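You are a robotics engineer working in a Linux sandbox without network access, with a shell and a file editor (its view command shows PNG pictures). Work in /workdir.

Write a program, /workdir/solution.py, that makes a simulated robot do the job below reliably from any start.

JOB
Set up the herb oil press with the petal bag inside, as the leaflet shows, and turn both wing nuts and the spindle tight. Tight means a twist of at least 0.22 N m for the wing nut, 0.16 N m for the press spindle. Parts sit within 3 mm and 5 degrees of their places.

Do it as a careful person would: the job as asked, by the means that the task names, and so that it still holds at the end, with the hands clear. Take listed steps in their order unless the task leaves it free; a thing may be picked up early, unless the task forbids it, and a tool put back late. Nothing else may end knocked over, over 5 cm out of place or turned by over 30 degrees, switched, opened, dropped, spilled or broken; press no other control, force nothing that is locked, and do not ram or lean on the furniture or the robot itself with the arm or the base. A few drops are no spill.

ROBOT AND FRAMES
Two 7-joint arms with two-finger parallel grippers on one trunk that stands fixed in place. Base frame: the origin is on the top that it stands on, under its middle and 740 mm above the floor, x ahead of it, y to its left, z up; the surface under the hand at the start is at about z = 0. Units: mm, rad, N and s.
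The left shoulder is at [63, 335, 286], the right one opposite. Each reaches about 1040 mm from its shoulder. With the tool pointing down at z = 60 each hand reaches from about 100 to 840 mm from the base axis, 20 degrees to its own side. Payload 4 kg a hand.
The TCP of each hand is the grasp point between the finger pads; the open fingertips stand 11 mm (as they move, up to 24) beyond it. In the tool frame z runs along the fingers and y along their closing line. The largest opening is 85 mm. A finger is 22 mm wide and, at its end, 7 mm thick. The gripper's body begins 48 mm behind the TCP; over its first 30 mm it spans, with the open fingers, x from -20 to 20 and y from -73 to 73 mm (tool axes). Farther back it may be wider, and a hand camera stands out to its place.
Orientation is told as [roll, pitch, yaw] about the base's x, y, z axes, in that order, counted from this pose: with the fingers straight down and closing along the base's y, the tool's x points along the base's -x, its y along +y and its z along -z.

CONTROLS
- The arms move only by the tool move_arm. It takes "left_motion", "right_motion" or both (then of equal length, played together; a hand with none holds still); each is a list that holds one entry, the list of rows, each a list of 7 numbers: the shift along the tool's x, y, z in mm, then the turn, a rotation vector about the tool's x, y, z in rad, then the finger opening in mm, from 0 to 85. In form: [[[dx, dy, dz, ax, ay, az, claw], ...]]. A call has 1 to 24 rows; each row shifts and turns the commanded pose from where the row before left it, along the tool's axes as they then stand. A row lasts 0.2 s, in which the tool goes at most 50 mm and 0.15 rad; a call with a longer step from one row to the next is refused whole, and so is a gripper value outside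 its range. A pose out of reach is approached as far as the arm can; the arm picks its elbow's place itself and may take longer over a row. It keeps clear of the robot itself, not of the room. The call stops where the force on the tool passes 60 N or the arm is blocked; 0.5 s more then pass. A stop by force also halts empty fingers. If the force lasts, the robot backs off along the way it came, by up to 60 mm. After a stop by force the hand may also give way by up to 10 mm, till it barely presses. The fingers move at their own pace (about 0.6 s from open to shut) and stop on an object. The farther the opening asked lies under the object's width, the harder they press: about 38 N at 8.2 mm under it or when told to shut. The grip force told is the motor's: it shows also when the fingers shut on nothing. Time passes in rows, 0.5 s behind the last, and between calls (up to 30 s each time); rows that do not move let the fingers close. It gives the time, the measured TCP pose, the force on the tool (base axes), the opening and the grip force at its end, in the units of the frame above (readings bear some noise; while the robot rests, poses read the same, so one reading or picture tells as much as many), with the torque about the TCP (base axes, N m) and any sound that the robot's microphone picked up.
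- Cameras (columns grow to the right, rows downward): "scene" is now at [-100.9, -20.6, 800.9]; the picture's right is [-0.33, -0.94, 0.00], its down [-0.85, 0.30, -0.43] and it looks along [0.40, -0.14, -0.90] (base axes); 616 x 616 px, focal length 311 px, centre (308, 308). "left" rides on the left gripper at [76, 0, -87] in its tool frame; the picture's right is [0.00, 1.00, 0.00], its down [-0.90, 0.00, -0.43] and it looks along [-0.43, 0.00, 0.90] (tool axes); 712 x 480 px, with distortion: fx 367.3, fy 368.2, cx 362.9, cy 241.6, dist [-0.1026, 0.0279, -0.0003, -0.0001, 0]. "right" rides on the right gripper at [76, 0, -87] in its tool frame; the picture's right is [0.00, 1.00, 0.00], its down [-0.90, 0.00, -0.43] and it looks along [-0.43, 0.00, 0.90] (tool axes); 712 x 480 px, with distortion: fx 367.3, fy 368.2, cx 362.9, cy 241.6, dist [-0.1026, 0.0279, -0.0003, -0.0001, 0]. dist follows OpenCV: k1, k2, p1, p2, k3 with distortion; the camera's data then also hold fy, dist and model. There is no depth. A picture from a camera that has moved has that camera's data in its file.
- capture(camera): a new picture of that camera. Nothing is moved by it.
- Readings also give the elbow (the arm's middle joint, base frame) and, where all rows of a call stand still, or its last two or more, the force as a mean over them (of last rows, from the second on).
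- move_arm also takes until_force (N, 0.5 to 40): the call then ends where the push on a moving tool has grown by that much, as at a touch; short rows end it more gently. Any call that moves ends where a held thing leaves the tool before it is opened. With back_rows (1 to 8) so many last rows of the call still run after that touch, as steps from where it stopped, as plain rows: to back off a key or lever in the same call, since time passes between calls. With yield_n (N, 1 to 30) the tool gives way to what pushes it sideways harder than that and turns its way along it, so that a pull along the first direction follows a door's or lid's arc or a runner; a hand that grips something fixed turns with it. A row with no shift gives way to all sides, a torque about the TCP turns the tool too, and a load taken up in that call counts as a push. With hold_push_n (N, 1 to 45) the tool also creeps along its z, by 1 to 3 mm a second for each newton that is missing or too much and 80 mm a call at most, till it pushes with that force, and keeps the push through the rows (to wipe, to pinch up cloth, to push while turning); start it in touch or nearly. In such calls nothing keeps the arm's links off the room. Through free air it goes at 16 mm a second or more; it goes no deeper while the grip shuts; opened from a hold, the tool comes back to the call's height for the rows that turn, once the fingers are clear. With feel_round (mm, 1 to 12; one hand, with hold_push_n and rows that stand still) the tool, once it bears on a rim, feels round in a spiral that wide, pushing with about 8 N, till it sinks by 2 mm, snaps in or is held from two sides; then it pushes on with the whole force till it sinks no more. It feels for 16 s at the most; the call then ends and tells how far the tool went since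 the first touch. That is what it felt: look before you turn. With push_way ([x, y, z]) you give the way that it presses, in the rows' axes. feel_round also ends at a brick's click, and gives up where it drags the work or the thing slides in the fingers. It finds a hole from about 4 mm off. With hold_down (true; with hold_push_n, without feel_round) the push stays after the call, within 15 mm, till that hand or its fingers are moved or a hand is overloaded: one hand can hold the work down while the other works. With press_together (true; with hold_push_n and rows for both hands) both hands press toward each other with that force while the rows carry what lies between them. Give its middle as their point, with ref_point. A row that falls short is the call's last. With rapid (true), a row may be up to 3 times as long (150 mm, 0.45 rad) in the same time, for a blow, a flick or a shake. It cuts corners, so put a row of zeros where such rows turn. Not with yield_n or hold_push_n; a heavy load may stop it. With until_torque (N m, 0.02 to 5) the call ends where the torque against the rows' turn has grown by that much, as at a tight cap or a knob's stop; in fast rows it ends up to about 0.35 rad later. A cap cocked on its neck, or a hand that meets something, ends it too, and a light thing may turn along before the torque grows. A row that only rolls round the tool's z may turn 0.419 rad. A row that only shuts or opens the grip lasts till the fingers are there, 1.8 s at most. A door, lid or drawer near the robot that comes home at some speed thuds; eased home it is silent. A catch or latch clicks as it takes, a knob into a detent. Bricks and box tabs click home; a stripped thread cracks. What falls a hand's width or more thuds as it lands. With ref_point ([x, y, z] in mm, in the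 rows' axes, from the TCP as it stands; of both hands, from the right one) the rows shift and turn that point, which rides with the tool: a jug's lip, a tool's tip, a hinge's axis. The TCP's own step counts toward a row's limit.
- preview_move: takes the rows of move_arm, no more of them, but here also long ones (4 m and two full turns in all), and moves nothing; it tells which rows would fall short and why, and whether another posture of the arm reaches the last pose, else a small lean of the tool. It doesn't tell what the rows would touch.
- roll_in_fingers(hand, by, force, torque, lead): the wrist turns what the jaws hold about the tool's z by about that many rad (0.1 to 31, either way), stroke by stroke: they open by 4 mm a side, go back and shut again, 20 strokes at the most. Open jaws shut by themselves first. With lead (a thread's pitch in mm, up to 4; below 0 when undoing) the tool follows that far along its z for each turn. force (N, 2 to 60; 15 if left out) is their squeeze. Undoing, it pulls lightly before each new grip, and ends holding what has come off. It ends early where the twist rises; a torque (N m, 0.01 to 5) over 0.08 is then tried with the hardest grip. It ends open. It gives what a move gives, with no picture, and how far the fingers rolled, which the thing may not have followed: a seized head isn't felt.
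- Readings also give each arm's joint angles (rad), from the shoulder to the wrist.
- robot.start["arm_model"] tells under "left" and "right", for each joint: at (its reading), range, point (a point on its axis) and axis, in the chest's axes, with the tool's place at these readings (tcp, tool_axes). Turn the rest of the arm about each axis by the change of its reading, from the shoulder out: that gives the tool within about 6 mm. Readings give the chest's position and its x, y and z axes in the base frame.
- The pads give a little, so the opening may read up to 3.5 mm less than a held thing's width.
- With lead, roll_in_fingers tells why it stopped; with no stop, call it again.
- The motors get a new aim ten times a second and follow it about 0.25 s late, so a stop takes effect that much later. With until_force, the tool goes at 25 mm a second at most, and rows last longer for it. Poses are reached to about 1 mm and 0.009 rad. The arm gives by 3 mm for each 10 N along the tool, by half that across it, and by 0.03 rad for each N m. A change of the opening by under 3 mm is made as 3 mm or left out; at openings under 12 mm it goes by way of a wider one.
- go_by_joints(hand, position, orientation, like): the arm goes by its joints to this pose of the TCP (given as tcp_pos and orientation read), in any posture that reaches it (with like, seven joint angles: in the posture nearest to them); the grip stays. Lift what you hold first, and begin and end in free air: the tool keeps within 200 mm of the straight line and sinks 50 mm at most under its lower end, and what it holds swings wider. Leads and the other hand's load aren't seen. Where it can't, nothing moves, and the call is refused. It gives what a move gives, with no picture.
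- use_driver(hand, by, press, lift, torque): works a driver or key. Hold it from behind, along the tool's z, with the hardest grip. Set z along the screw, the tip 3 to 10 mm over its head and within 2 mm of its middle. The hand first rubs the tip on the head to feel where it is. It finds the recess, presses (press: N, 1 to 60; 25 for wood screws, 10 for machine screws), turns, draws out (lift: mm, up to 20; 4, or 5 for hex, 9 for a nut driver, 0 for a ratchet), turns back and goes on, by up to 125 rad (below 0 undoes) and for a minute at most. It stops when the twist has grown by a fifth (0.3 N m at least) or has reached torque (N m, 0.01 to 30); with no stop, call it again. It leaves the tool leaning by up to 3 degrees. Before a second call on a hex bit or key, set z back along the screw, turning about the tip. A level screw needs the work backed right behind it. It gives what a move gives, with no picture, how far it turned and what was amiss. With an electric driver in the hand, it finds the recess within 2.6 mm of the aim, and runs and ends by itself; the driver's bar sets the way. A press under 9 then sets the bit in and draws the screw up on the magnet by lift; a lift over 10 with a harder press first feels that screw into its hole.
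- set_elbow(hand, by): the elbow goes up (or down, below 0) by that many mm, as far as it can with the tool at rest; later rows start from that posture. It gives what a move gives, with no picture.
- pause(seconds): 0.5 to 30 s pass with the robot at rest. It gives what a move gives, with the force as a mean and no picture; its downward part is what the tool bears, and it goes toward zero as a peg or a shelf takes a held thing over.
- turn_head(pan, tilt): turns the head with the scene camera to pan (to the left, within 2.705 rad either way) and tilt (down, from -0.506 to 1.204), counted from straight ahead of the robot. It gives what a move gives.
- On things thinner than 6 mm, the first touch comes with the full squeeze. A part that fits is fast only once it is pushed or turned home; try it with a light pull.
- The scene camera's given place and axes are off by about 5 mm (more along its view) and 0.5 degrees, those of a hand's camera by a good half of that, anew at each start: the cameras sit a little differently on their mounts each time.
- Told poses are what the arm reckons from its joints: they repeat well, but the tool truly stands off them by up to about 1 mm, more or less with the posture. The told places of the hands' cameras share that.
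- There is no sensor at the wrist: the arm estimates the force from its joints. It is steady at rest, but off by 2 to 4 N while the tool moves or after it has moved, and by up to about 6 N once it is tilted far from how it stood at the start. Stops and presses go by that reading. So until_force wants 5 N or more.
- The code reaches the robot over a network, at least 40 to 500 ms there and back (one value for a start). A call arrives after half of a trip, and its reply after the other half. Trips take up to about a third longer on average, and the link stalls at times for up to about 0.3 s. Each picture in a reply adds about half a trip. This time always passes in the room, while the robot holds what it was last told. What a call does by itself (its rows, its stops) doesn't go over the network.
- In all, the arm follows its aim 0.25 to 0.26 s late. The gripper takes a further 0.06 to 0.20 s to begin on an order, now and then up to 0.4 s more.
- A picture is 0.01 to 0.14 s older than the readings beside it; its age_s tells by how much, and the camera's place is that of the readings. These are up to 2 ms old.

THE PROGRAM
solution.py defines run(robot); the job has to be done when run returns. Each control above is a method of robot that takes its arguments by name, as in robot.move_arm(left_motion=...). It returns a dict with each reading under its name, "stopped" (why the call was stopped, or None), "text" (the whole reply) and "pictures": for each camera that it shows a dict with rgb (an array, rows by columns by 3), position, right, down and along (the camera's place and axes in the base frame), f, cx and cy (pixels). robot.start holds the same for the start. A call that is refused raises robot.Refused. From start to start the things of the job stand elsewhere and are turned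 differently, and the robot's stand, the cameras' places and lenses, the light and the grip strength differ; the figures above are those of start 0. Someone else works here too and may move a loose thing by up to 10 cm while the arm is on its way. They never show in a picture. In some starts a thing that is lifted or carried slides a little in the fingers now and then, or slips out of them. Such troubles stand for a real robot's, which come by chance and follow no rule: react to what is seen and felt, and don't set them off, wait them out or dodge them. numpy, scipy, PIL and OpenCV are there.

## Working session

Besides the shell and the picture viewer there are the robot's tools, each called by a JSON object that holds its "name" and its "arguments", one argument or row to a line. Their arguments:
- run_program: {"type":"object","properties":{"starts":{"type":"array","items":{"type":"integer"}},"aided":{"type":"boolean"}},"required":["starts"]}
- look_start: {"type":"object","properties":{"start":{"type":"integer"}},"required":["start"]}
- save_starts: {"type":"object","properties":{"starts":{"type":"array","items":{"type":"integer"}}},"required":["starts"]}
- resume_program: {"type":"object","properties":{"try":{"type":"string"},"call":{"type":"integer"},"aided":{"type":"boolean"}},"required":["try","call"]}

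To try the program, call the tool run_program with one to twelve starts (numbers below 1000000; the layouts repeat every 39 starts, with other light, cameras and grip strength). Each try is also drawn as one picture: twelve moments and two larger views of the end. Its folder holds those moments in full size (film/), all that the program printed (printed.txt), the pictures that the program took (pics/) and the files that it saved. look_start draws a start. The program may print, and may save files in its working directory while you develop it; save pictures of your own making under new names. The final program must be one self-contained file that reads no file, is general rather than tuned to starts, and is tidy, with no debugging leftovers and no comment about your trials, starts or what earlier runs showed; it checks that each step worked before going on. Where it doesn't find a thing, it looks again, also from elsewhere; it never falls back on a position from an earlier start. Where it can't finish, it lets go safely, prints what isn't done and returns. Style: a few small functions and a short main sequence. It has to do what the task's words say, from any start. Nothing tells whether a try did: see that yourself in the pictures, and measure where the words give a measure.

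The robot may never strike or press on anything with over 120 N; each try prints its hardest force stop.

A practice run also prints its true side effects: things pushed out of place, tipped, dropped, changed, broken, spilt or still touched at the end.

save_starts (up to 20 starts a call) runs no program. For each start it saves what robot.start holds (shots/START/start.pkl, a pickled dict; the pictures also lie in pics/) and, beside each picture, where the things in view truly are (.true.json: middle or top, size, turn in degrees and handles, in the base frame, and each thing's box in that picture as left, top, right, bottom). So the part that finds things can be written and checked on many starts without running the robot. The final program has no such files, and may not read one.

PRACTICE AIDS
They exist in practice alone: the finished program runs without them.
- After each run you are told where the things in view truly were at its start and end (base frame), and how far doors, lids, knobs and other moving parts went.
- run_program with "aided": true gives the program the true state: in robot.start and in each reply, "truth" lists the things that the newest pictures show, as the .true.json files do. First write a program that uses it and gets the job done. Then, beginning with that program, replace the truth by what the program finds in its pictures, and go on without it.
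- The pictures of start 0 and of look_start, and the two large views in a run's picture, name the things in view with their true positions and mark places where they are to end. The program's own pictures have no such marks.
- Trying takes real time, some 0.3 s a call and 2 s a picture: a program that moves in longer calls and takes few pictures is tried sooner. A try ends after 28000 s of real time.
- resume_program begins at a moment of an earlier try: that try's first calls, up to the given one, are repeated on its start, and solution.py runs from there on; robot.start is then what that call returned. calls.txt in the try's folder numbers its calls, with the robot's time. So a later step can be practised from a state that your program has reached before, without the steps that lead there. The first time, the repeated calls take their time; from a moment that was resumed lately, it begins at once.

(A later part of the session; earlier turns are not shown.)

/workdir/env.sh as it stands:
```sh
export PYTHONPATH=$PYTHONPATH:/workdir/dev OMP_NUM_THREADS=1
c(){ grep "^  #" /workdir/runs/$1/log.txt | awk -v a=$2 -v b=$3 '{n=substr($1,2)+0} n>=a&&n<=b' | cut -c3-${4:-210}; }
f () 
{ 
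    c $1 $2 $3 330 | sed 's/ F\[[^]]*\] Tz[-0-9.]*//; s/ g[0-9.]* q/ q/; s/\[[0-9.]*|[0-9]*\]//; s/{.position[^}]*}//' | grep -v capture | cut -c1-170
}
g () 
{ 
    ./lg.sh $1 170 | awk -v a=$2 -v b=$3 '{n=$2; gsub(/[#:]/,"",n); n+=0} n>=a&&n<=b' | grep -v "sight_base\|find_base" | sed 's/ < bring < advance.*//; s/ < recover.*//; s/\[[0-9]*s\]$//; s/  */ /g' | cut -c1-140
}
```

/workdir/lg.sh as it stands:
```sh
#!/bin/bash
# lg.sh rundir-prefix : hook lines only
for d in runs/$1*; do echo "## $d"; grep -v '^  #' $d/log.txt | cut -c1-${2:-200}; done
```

{"name": "run_program", "arguments": {
  "starts": [48,49,51,52,53,54,55,57,58,60],
  "aided": true
}}

```text
start 48: the program ran to its end; ended at 1325 s after 661 calls; force stops 0; side effects: none; picture: runs/033_start48/film.png
truly, at the start (base frame, mm): press base middle [238.0, 52.0, 70.0], turned -90.0 degrees; drip dish middle [216.0, 303.0, 22.0], turned -89.0 degrees; perforated cylinder middle [354.0, 366.0, 41.0], turned 85.0 degrees; petal bag middle [305.0, 449.0, 27.0], turned -72.0 degrees; wooden piston middle [416.0, 458.0, 30.0], turned 48.0 degrees; crossbar middle [276.0, -310.0, 24.0], turned 4.0 degrees; spacer sleeve middle [398.0, -277.0, 34.0], turned -135.0 degrees; spacer sleeve middle [315.0, -380.0, 9.0], turned 14.0 degrees; wing nut middle [186.0, -235.0, 21.0], turned 4.0 degrees; wing nut middle [298.0, -262.0, 18.0], turned -158.0 degrees; press spindle middle [349.0, -148.0, 25.0], turned -170.0 degrees; press leaflet middle [528.0, 52.0, 133.0], turned -90.0 degrees; dish board middle [275.0, 344.0, 5.0], turned -89.0 degrees; screw board middle [271.0, -230.0, 19.0], turned -86.0 degrees
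truly, at the end (base frame, mm): press base middle [238.0, 52.0, 70.0], turned -90.0 degrees; drip dish middle [238.0, 52.0, 25.0], turned -45.0 degrees; perforated cylinder middle [239.0, 53.0, 48.0], turned 25.0 degrees; wooden piston middle [239.0, 54.0, 81.0], turned -16.0 degrees; crossbar middle [239.0, 52.0, 117.0], turned 90.0 degrees; spacer sleeve middle [238.0, -19.0, 85.0], turned -90.0 degrees; spacer sleeve middle [238.0, 121.0, 86.0], turned -125.0 degrees; wing nut middle [238.0, -18.0, 136.0], turned -59.0 degrees; wing nut middle [363.0, -83.0, 12.0], turned 117.0 degrees; press spindle middle [480.0, -347.0, 16.0], turned -28.0 degrees
Stopped because the nut cannot be grasped. Not done: a wing nut onto a post, tight; the spindle into the crossbar, tight.

start 49: the program ran to its end; ended at 1365 s after 654 calls; force stops 0; side effects: none; picture: runs/033_start49/film.png
truly, at the start (base frame, mm): press base middle [238.0, -98.0, 70.0], turned -90.0 degrees; drip dish middle [202.0, 137.0, 22.0], turned -88.0 degrees; perforated cylinder middle [209.0, 237.0, 41.0], turned -88.0 degrees; petal bag middle [332.0, 84.0, 27.0], turned -63.0 degrees; wooden piston middle [410.0, 208.0, 29.0], turned -50.0 degrees; crossbar middle [373.0, -461.0, 19.0], turned -34.0 degrees; spacer sleeve middle [316.0, -268.0, 34.0], turned 38.0 degrees; spacer sleeve middle [270.0, -283.0, 34.0], turned -89.0 degrees; wing nut middle [186.0, -360.0, 21.0], turned 1.0 degrees; wing nut middle [363.0, -266.0, 18.0], turned -122.0 degrees; press spindle middle [378.0, -328.0, 25.0], turned 59.0 degrees; press leaflet middle [528.0, -98.0, 133.0], turned -90.0 degrees; screw board middle [271.0, -358.0, 19.0], turned -89.0 degrees
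truly, at the end (base frame, mm): press base middle [238.0, -98.0, 70.0], turned -90.0 degrees; drip dish middle [239.0, -98.0, 25.0], turned -29.0 degrees; perforated cylinder middle [238.0, -98.0, 48.0], turned -138.0 degrees; wooden piston middle [239.0, -99.0, 81.0], turned -112.0 degrees; crossbar middle [238.0, -99.0, 117.0], turned 90.0 degrees; spacer sleeve middle [237.0, -168.0, 85.0], turned 68.0 degrees; spacer sleeve middle [238.0, -28.0, 85.0], turned -56.0 degrees; wing nut middle [238.0, -168.0, 136.0], turned -99.0 degrees; wing nut middle [239.0, -28.0, 136.0], turned 85.0 degrees; press spindle middle [238.0, -99.0, 147.0], turned 1.0 degrees; desk fan plug middle [636.0, 610.0, 290.0], turned -90.0 degrees; desk fan cord middle [371.0, 653.0, 171.0]; press leaflet middle [528.0, -98.0, 133.0], turned -90.0 degrees
The press is set up; both wing nuts and the spindle are tight.

start 51: the program ran to its end; ended at 2276 s after 1391 calls; force stops 0; side effects: none; picture: runs/033_start51/film.png
truly, at the start (base frame, mm): press base middle [238.0, -48.0, 70.0], turned -90.0 degrees; drip dish middle [210.0, 194.0, 22.0], turned -90.0 degrees; perforated cylinder middle [221.0, 294.0, 41.0], turned -90.0 degrees; petal bag middle [376.0, 166.0, 27.0], turned 5.0 degrees; wooden piston middle [321.0, 317.0, 32.0], turned 83.0 degrees; crossbar middle [333.0, -378.0, 23.0], turned -170.0 degrees; spacer sleeve middle [394.0, -201.0, 34.0], turned -32.0 degrees; spacer sleeve middle [279.0, -223.0, 34.0], turned -92.0 degrees; wing nut middle [191.0, -295.0, 21.0], turned -2.0 degrees; wing nut middle [419.0, -291.0, 13.0], turned -39.0 degrees; press spindle middle [319.0, -253.0, 25.0], turned -94.0 degrees; press leaflet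 middle [528.0, -48.0, 133.0], turned -90.0 degrees; screw board middle [276.0, -298.0, 19.0], turned -92.0 degrees; dish board middle [271.0, 234.0, 5.0], turned -90.0 degrees
truly, at the end (base frame, mm): press base middle [238.0, -48.0, 70.0], turned -90.0 degrees; drip dish middle [238.0, -48.0, 25.0], turned -1.0 degrees; perforated cylinder middle [238.0, -49.0, 48.0], turned -141.0 degrees; wooden piston middle [239.0, -48.0, 81.0], turned 17.0 degrees; crossbar middle [238.0, -48.0, 117.0], turned -90.0 degrees; spacer sleeve middle [237.0, -118.0, 85.0], turned 4.0 degrees; spacer sleeve middle [239.0, 22.0, 85.0], turned -43.0 degrees; wing nut middle [238.0, -118.0, 136.0], turned -77.0 degrees; wing nut middle [239.0, 22.0, 136.0], turned 97.0 degrees; press spindle middle [238.0, -48.0, 147.0], turned -80.0 degrees; desk fan plug middle [636.0, 660.0, 290.0], turned -90.0 degrees
The press is set up; both wing nuts and the spindle are tight.

start 52: the program ran to its end; ended at 718 s after 377 calls; force stops 0; side effects: none; picture: runs/033_start52/film.png
truly, at the start (base frame, mm): press base middle [238.0, -148.0, 70.0], turned -90.0 degrees; drip dish middle [180.0, 112.0, 22.0], turned -98.0 degrees; perforated cylinder middle [203.0, 210.0, 41.0], turned -98.0 degrees; petal bag middle [289.0, 36.0, 27.0], turned -173.0 degrees; wooden piston middle [393.0, 133.0, 29.0], turned 126.0 degrees; crossbar middle [273.0, -508.0, 24.0], turned 0.0 degrees; spacer sleeve middle [198.0, -353.0, 34.0], turned -90.0 degrees; spacer sleeve middle [322.0, -400.0, 34.0], turned 62.0 degrees; wing nut middle [305.0, -313.0, 18.0], turned 16.0 degrees; wing nut middle [314.0, -438.0, 18.0], turned -7.0 degrees; press spindle middle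 [397.0, -430.0, 25.0], turned -112.0 degrees; press leaflet middle [523.0, -139.0, 133.0], turned -90.0 degrees; dish board middle [245.0, 144.0, 5.0], turned -98.0 degrees; screw board middle [273.0, -428.0, 19.0], turned -90.0 degrees
truly, at the end (base frame, mm): press base middle [238.0, -148.0, 70.0], turned -90.0 degrees; drip dish middle [238.0, -149.0, 25.0], turned -50.0 degrees; perforated cylinder middle [239.0, -148.0, 48.0], turned -38.0 degrees; wooden piston middle [239.0, -147.0, 81.0], turned 46.0 degrees; crossbar middle [238.0, -148.0, 117.0], turned 90.0 degrees; spacer sleeve middle [238.0, -78.0, 86.0], turned -109.0 degrees; spacer sleeve middle [239.0, -218.0, 85.0], turned 101.0 degrees; wing nut middle [238.0, -218.0, 136.0], turned 24.0 degrees; wing nut middle [330.0, 52.0, 21.0], turned 78.0 degrees; press spindle middle [404.0, -580.0, 16.0], turned 167.0 degrees; dish board middle [245.0, 144.0, 5.0], turned -98.0 degrees; press leaflet middle [523.0, -139.0, 133.0], turned -90.0 degrees; desk fan plug middle [636.0, 560.0, 290.0], turned -90.0 degrees; desk fan cord middle [371.0, 603.0, 171.0]
Stopped because the right arm did not get through: it fell short. Not done: a wing nut onto a post, tight; the spindle into the crossbar, tight.

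start 53: the program ran to its end; ended at 1017 s after 499 calls; force stops 0; side effects: none; picture: runs/033_start53/film.png
truly, at the start (base frame, mm): press base middle [238.0, -148.0, 70.0], turned -90.0 degrees; drip dish middle [192.0, 100.0, 22.0], turned -86.0 degrees; perforated cylinder middle [194.0, 201.0, 41.0], turned -86.0 degrees; petal bag middle [370.0, 48.0, 27.0], turned -73.0 degrees; wooden piston middle [311.0, 153.0, 32.0], turned 7.0 degrees; crossbar middle [273.0, -508.0, 24.0], turned 0.0 degrees; spacer sleeve middle [288.0, -299.0, 25.0], turned 82.0 degrees; spacer sleeve middle [399.0, -322.0, 34.0], turned 113.0 degrees; wing nut middle [387.0, -458.0, 18.0], turned -3.0 degrees; wing nut middle [386.0, -391.0, 18.0], turned 71.0 degrees; press spindle middle [328.0, -347.0, 25.0], turned 19.0 degrees; press leaflet middle [527.0, -136.0, 133.0], turned -89.0 degrees; screw board middle [273.0, -428.0, 19.0], turned -90.0 degrees; dish board middle [248.0, 145.0, 5.0], turned -86.0 degrees
truly, at the end (base frame, mm): press base middle [238.0, -148.0, 70.0], turned -90.0 degrees; drip dish middle [238.0, -148.0, 25.0], turned -44.0 degrees; perforated cylinder middle [238.0, -149.0, 48.0], turned -116.0 degrees; petal bag middle [237.0, -148.0, 40.0], turned -87.0 degrees; wooden piston middle [237.0, -148.0, 81.0], turned -8.0 degrees; crossbar middle [238.0, -148.0, 117.0], turned 90.0 degrees; spacer sleeve middle [238.0, -78.0, 85.0], turned 115.0 degrees; spacer sleeve middle [238.0, -218.0, 85.0], turned 141.0 degrees; wing nut middle [238.0, -78.0, 136.0], turned -4.0 degrees; wing nut middle [238.0, -218.0, 136.0], turned -16.0 degrees; press spindle middle [238.0, -148.0, 147.0], turned 26.0 degrees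; desk fan plug middle [636.0, 560.0, 290.0], turned -90.0 degrees; desk fan cord middle [371.0, 603.0, 171.0]; press leaflet middle [527.0, -136.0, 133.0], turned -89.0 degrees
The press is set up; both wing nuts and the spindle are tight.

start 54: the program ran to its end; ended at 1099 s after 477 calls; force stops 0; side effects: none; picture: runs/033_start54/film.png
truly, at the start (base frame, mm): press base middle [238.0, -148.0, 70.0], turned -90.0 degrees; drip dish middle [185.0, 98.0, 22.0], turned -99.0 degrees; perforated cylinder middle [211.0, 195.0, 41.0], turned -99.0 degrees; petal bag middle [309.0, 27.0, 27.0], turned 87.0 degrees; wooden piston middle [319.0, 223.0, 32.0], turned 64.0 degrees; crossbar middle [273.0, -508.0, 24.0], turned 0.0 degrees; spacer sleeve middle [375.0, -339.0, 34.0], turned -3.0 degrees; spacer sleeve middle [320.0, -332.0, 34.0], turned -37.0 degrees; wing nut middle [273.0, -428.0, 21.0], turned 0.0 degrees; press spindle middle [334.0, -430.0, 25.0], turned 148.0 degrees; press leaflet middle [529.0, -100.0, 133.0], turned -89.0 degrees; screw board middle [273.0, -428.0, 19.0], turned -90.0 degrees; dish board middle [251.0, 128.0, 5.0], turned -99.0 degrees
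truly, at the end (base frame, mm): press base middle [237.0, -148.0, 70.0], turned -90.0 degrees; drip dish middle [237.0, -147.0, 25.0], turned -51.0 degrees; perforated cylinder middle [238.0, -148.0, 48.0], turned -123.0 degrees; wooden piston middle [238.0, -148.0, 81.0], turned 19.0 degrees; crossbar middle [238.0, -149.0, 117.0], turned 89.0 degrees; spacer sleeve middle [237.0, -217.0, 85.0], turned 26.0 degrees; spacer sleeve middle [238.0, -77.0, 85.0], turned 13.0 degrees; wing nut middle [238.0, -78.0, 136.0], turned -70.0 degrees; wing nut middle [237.0, -218.0, 136.0], turned 5.0 degrees; press spindle middle [238.0, -149.0, 147.0], turned 44.0 degrees; desk fan plug middle [636.0, 560.0, 290.0], turned -90.0 degrees; desk fan cord middle [371.0, 603.0, 171.0]; press leaflet middle [529.0, -100.0, 133.0], turned -89.0 degrees
The press is set up; both wing nuts and the spindle are tight.

start 55: the program ran to its end; ended at 968 s after 505 calls; force stops 0; side effects: none; picture: runs/033_start55/film.png
truly, at the start (base frame, mm): press base middle [238.0, -148.0, 70.0], turned -90.0 degrees; drip dish middle [185.0, 88.0, 22.0], turned -81.0 degrees; perforated cylinder middle [180.0, 188.0, 41.0], turned -81.0 degrees; petal bag middle [388.0, 144.0, 23.0], turned 60.0 degrees; wooden piston middle [310.0, 254.0, 32.0], turned -170.0 degrees; crossbar middle [351.0, -539.0, 16.0], turned 84.0 degrees; spacer sleeve middle [323.0, -339.0, 34.0], turned 100.0 degrees; spacer sleeve middle [289.0, -398.0, 34.0], turned -172.0 degrees; wing nut middle [250.0, -467.0, 18.0], turned 63.0 degrees; press spindle middle [358.0, -388.0, 51.0], turned 180.0 degrees; press leaflet middle [530.0, -109.0, 133.0], turned -90.0 degrees; dish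 board middle [238.0, 137.0, 5.0], turned -81.0 degrees; screw board middle [273.0, -428.0, 19.0], turned -90.0 degrees
truly, at the end (base frame, mm): press base middle [238.0, -148.0, 70.0], turned -90.0 degrees; drip dish middle [239.0, -148.0, 25.0], turned -113.0 degrees; perforated cylinder middle [239.0, -148.0, 48.0], turned -108.0 degrees; wooden piston middle [240.0, -148.0, 81.0], turned 137.0 degrees; crossbar middle [238.0, -148.0, 117.0], turned 90.0 degrees; spacer sleeve middle [239.0, -78.0, 85.0], turned 135.0 degrees; spacer sleeve middle [238.0, -218.0, 85.0], turned -130.0 degrees; wing nut middle [238.0, -218.0, 136.0], turned -96.0 degrees; wing nut middle [239.0, -78.0, 136.0], turned -144.0 degrees; press spindle middle [238.0, -148.0, 147.0], turned -120.0 degrees; desk fan plug middle [636.0, 560.0, 290.0], turned -90.0 degrees; desk fan cord middle [371.0, 603.0, 171.0]; press leaflet middle [530.0, -109.0, 133.0], turned -90.0 degrees
The press is set up; both wing nuts and the spindle are tight.

start 57: the program ran to its end; ended at 1484 s after 711 calls; force stops 0; side effects: none; picture: runs/033_start57/film.png
truly, at the start (base frame, mm): press base middle [238.0, -148.0, 70.0], turned -90.0 degrees; drip dish middle [200.0, 92.0, 22.0], turned -81.0 degrees; perforated cylinder middle [403.0, 155.0, 38.0], turned -118.0 degrees; petal bag middle [299.0, 247.0, 27.0], turned 68.0 degrees; wooden piston middle [380.0, 41.0, 32.0], turned -178.0 degrees; crossbar middle [307.0, -509.0, 23.0], turned 78.0 degrees; spacer sleeve middle [368.0, -430.0, 34.0], turned -63.0 degrees; spacer sleeve middle [377.0, -533.0, 34.0], turned 95.0 degrees; wing nut middle [417.0, -472.0, 9.0], turned -13.0 degrees; press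 spindle middle [355.0, -352.0, 25.0], turned 64.0 degrees; press leaflet middle [535.0, -163.0, 133.0], turned -90.0 degrees; screw board middle [269.0, -429.0, 19.0], turned -86.0 degrees
truly, at the end (base frame, mm): press base middle [238.0, -148.0, 70.0], turned -90.0 degrees; drip dish middle [238.0, -147.0, 25.0], turned -35.0 degrees; perforated cylinder middle [238.0, -147.0, 48.0], turned -148.0 degrees; wooden piston middle [239.0, -147.0, 81.0], turned 178.0 degrees; crossbar middle [238.0, -147.0, 117.0], turned -90.0 degrees; spacer sleeve middle [238.0, -78.0, 85.0], turned 8.0 degrees; spacer sleeve middle [238.0, -218.0, 85.0], turned 150.0 degrees; wing nut middle [238.0, -218.0, 136.0], turned -96.0 degrees; wing nut middle [238.0, -78.0, 136.0], turned 10.0 degrees; press spindle middle [238.0, -147.0, 147.0], turned 148.0 degrees; desk fan plug middle [636.0, 560.0, 290.0], turned -90.0 degrees; desk fan cord middle [371.0, 603.0, 171.0]; press leaflet middle [535.0, -163.0, 133.0], turned -90.0 degrees
The press is set up; both wing nuts and the spindle are tight.

start 58: the program ran to its end; ended at 996 s after 476 calls; force stops 0; side effects: none; picture: runs/033_start58/film.png
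truly, at the start (base frame, mm): press base middle [238.0, -148.0, 70.0], turned -90.0 degrees; drip dish middle [213.0, 92.0, 22.0], turned -90.0 degrees; perforated cylinder middle [403.0, 240.0, 38.0], turned 57.0 degrees; petal bag middle [385.0, 0.0, 23.0], turned -121.0 degrees; wooden piston middle [315.0, 247.0, 32.0], turned 178.0 degrees; crossbar middle [273.0, -508.0, 24.0], turned 0.0 degrees; spacer sleeve middle [331.0, -434.0, 34.0], turned 89.0 degrees; spacer sleeve middle [407.0, -377.0, 34.0], turned -173.0 degrees; wing nut middle [188.0, -428.0, 21.0], turned 0.0 degrees; wing nut middle [273.0, -428.0, 21.0], turned 0.0 degrees; press spindle middle [357.0, -311.0, 21.0], turned 42.0 degrees; press leaflet middle [533.0, -134.0, 133.0], turned -90.0 degrees; screw board middle [273.0, -428.0, 19.0], turned -90.0 degrees; dish board middle [273.0, 132.0, 5.0], turned -90.0 degrees
truly, at the end (base frame, mm): press base middle [238.0, -148.0, 70.0], turned -90.0 degrees; drip dish middle [238.0, -147.0, 25.0], turned -44.0 degrees; perforated cylinder middle [239.0, -148.0, 48.0], turned -26.0 degrees; wooden piston middle [238.0, -149.0, 81.0], turned 128.0 degrees; crossbar middle [238.0, -149.0, 117.0], turned 90.0 degrees; spacer sleeve middle [238.0, -78.0, 85.0], turned 159.0 degrees; spacer sleeve middle [238.0, -218.0, 85.0], turned -141.0 degrees; wing nut middle [238.0, -218.0, 136.0], turned -91.0 degrees; wing nut middle [238.0, -78.0, 136.0], turned 42.0 degrees; press spindle middle [238.0, -149.0, 147.0], turned -166.0 degrees; desk fan plug middle [636.0, 560.0, 290.0], turned -90.0 degrees; desk fan cord middle [371.0, 603.0, 171.0]; press leaflet middle [533.0, -134.0, 133.0], turned -90.0 degrees
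The press is set up; both wing nuts and the spindle are tight.

start 60: the program ran to its end; ended at 1187 s after 501 calls; force stops 0; side effects: none; picture: runs/033_start60/film.png
truly, at the start (base frame, mm): press base middle [238.0, -148.0, 70.0], turned -90.0 degrees; drip dish middle [177.0, 88.0, 22.0], turned -93.0 degrees; perforated cylinder middle [193.0, 187.0, 41.0], turned -93.0 degrees; petal bag middle [345.0, 135.0, 27.0], turned -30.0 degrees; wooden piston middle [328.0, 221.0, 32.0], turned 33.0 degrees; crossbar middle [267.0, -508.0, 24.0], turned 0.0 degrees; spacer sleeve middle [349.0, -312.0, 34.0], turned -56.0 degrees; spacer sleeve middle [306.0, -282.0, 9.0], turned -7.0 degrees; wing nut middle [303.0, -554.0, 11.0], turned -170.0 degrees; press spindle middle [299.0, -399.0, 25.0], turned 96.0 degrees; press leaflet middle [520.0, -67.0, 133.0], turned -90.0 degrees; screw board middle [268.0, -428.0, 19.0], turned -90.0 degrees
truly, at the end (base frame, mm): press base middle [238.0, -148.0, 70.0], turned -90.0 degrees; drip dish middle [239.0, -148.0, 25.0], turned -79.0 degrees; perforated cylinder middle [238.0, -149.0, 48.0], turned -105.0 degrees; wooden piston middle [237.0, -149.0, 81.0], turned -8.0 degrees; crossbar middle [238.0, -148.0, 117.0], turned 90.0 degrees; spacer sleeve middle [238.0, -219.0, 85.0], turned -27.0 degrees; spacer sleeve middle [238.0, -78.0, 85.0], turned -79.0 degrees; wing nut middle [238.0, -218.0, 136.0], turned -110.0 degrees; wing nut middle [238.0, -78.0, 136.0], turned -151.0 degrees; press spindle middle [238.0, -148.0, 147.0], turned -20.0 degrees; desk fan plug middle [636.0, 560.0, 290.0], turned -90.0 degrees; desk fan cord middle [371.0, 603.0, 171.0]
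The press is set up; both wing nuts and the spindle are tight.
```

```bash
cd /workdir; . ./env.sh; wc -l src/*; ls runs | tail -22
```

```text
  282 src/01_shapes.py
  163 src/02_arm.py
  410 src/03_vision.py
  380 src/04_plan.py
  533 src/05_job.py
 1768 total
030_start72
031_start65
032_start104
032_start111
032_start39
032_start40
032_start41
032_start42
032_start44
032_start45
032_start86
032_start98
033_start48
033_start49
033_start51
033_start52
033_start53
033_start54
033_start55
033_start57
033_start58
033_start60
```

```bash
cd /workdir; . ./env.sh; cat env.sh lg.sh; ./lg.sh 033 150 | grep "^##\|TROUBLE" | cut -c1-220
```

```text
export PYTHONPATH=$PYTHONPATH:/workdir/dev OMP_NUM_THREADS=1
c(){ grep "^  #" /workdir/runs/$1/log.txt | awk -v a=$2 -v b=$3 '{n=substr($1,2)+0} n>=a&&n<=b' | cut -c3-${4:-210}; }
f () 
{ 
    c $1 $2 $3 330 | sed 's/ F\[[^]]*\] Tz[-0-9.]*//; s/ g[0-9.]* q/ q/; s/\[[0-9.]*|[0-9]*\]//; s/{.position[^}]*}//' | grep -v capture | cut -c1-170
}
g () 
{ 
    ./lg.sh $1 170 | awk -v a=$2 -v b=$3 '{n=$2; gsub(/[#:]/,"",n); n+=0} n>=a&&n<=b' | grep -v "sight_base\|find_base" | sed 's/ < bring < advance.*//; s/ < recover.*//; s/\[[0-9]*s\]$//; s/  */ /g' | cut -c1-140
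}
#!/bin/bash
# lg.sh rundir-prefix : hook lines only
for d in runs/$1*; do echo "## $d"; grep -v '^  #' $d/log.txt | cut -c1-${2:-200}; done
## runs/033_start48
TROUBLE #338: the right arm did not get through: stopped in row 14 (right hand): the held thing left the tool; the commanded pose is now the measured 
TROUBLE #422: the nut cannot be grasped @ next_move < bring < advance < carry_out
TROUBLE #466: the nut cannot be grasped @ next_move < bring < advance < carry_out
TROUBLE #511: the nut cannot be grasped @ next_move < bring < advance < carry_out
TROUBLE #556: the nut cannot be grasped @ next_move < bring < advance < carry_out
TROUBLE #607: the nut cannot be grasped @ next_move < bring < advance < carry_out
TROUBLE #652: the nut cannot be grasped @ next_move < bring < advance < carry_out
## runs/033_start49
TROUBLE #110: the bag is not where it was @ inspect < bring < advance < carry_out
## runs/033_start51
TROUBLE #327: the fingers did not get the nut @ pick < bring < advance < carry_out
TROUBLE #603: the spindle does not go in @ lower < put_in < bring < advance < carry_out
TROUBLE #620: the spindle has tilted in the fingers @ check_grasp < lower < set_down < put_aside < let_go < recover < carry_out
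TROUBLE #689: the right arm did not get through: stopped in row 4 (right hand): the held thing left the tool; the commanded pose is now the measured o
TROUBLE #872: the spindle has tilted in the fingers @ check_grasp < lower < put_in < bring < advance < carry_out
TROUBLE #1157: the spindle does not go in @ lower < set_down < bring < advance < carry_out
TROUBLE #1275: the spindle does not go in @ lower < set_down < put_aside < let_go < recover < carry_out
## runs/033_start52
TROUBLE #341: the right arm did not get through: it fell short @ follow < travel < go < inspect < bring < advance < carry_out
TROUBLE #346: the right arm did not get through: it fell short @ follow < travel < go < views_round < find_base < recover < carry_out
TROUBLE #351: the right arm did not get through: it fell short @ follow < travel < go < views_round < find_base < recover < carry_out
TROUBLE #356: the right arm did not get through: it fell short @ follow < travel < go < views_round < find_base < recover < carry_out
TROUBLE #361: the right arm did not get through: it fell short @ follow < travel < go < views_round < find_base < recover < carry_out
TROUBLE #366: the right arm did not get through: it fell short @ follow < travel < go < views_round < find_base < recover < carry_out
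TROUBLE #371: the right arm did not get through: it fell short @ follow < travel < go < views_round < find_base < recover < carry_out
TROUBLE #374: the right arm did not get through: it fell short @ follow < travel < go < clear_hands < _run_code < _run_module_as_main
TROUBLE #377: the right arm did not get through: it fell short @ follow < travel < go < clear_hands < _run_code < _run_module_as_main
## runs/033_start53
## runs/033_start54
TROUBLE #373: the right arm did not get through: stopped in row 4 (right hand): the held thing left the tool; the commanded pose is now the measured o
## runs/033_start55
TROUBLE #55: the dish has been moved @ pick < bring < advance < carry_out
## runs/033_start57
TROUBLE #79: the cylinder has been moved @ pick < bring < advance < carry_out
TROUBLE #369: the fingers did not get the nut @ pick < bring < advance < carry_out
TROUBLE #419: the fingers did not get the nut @ pick < bring < advance < carry_out
TROUBLE #495: the fingers did not get the nut @ pick < bring < advance < carry_out
## runs/033_start58
## runs/033_start60
```

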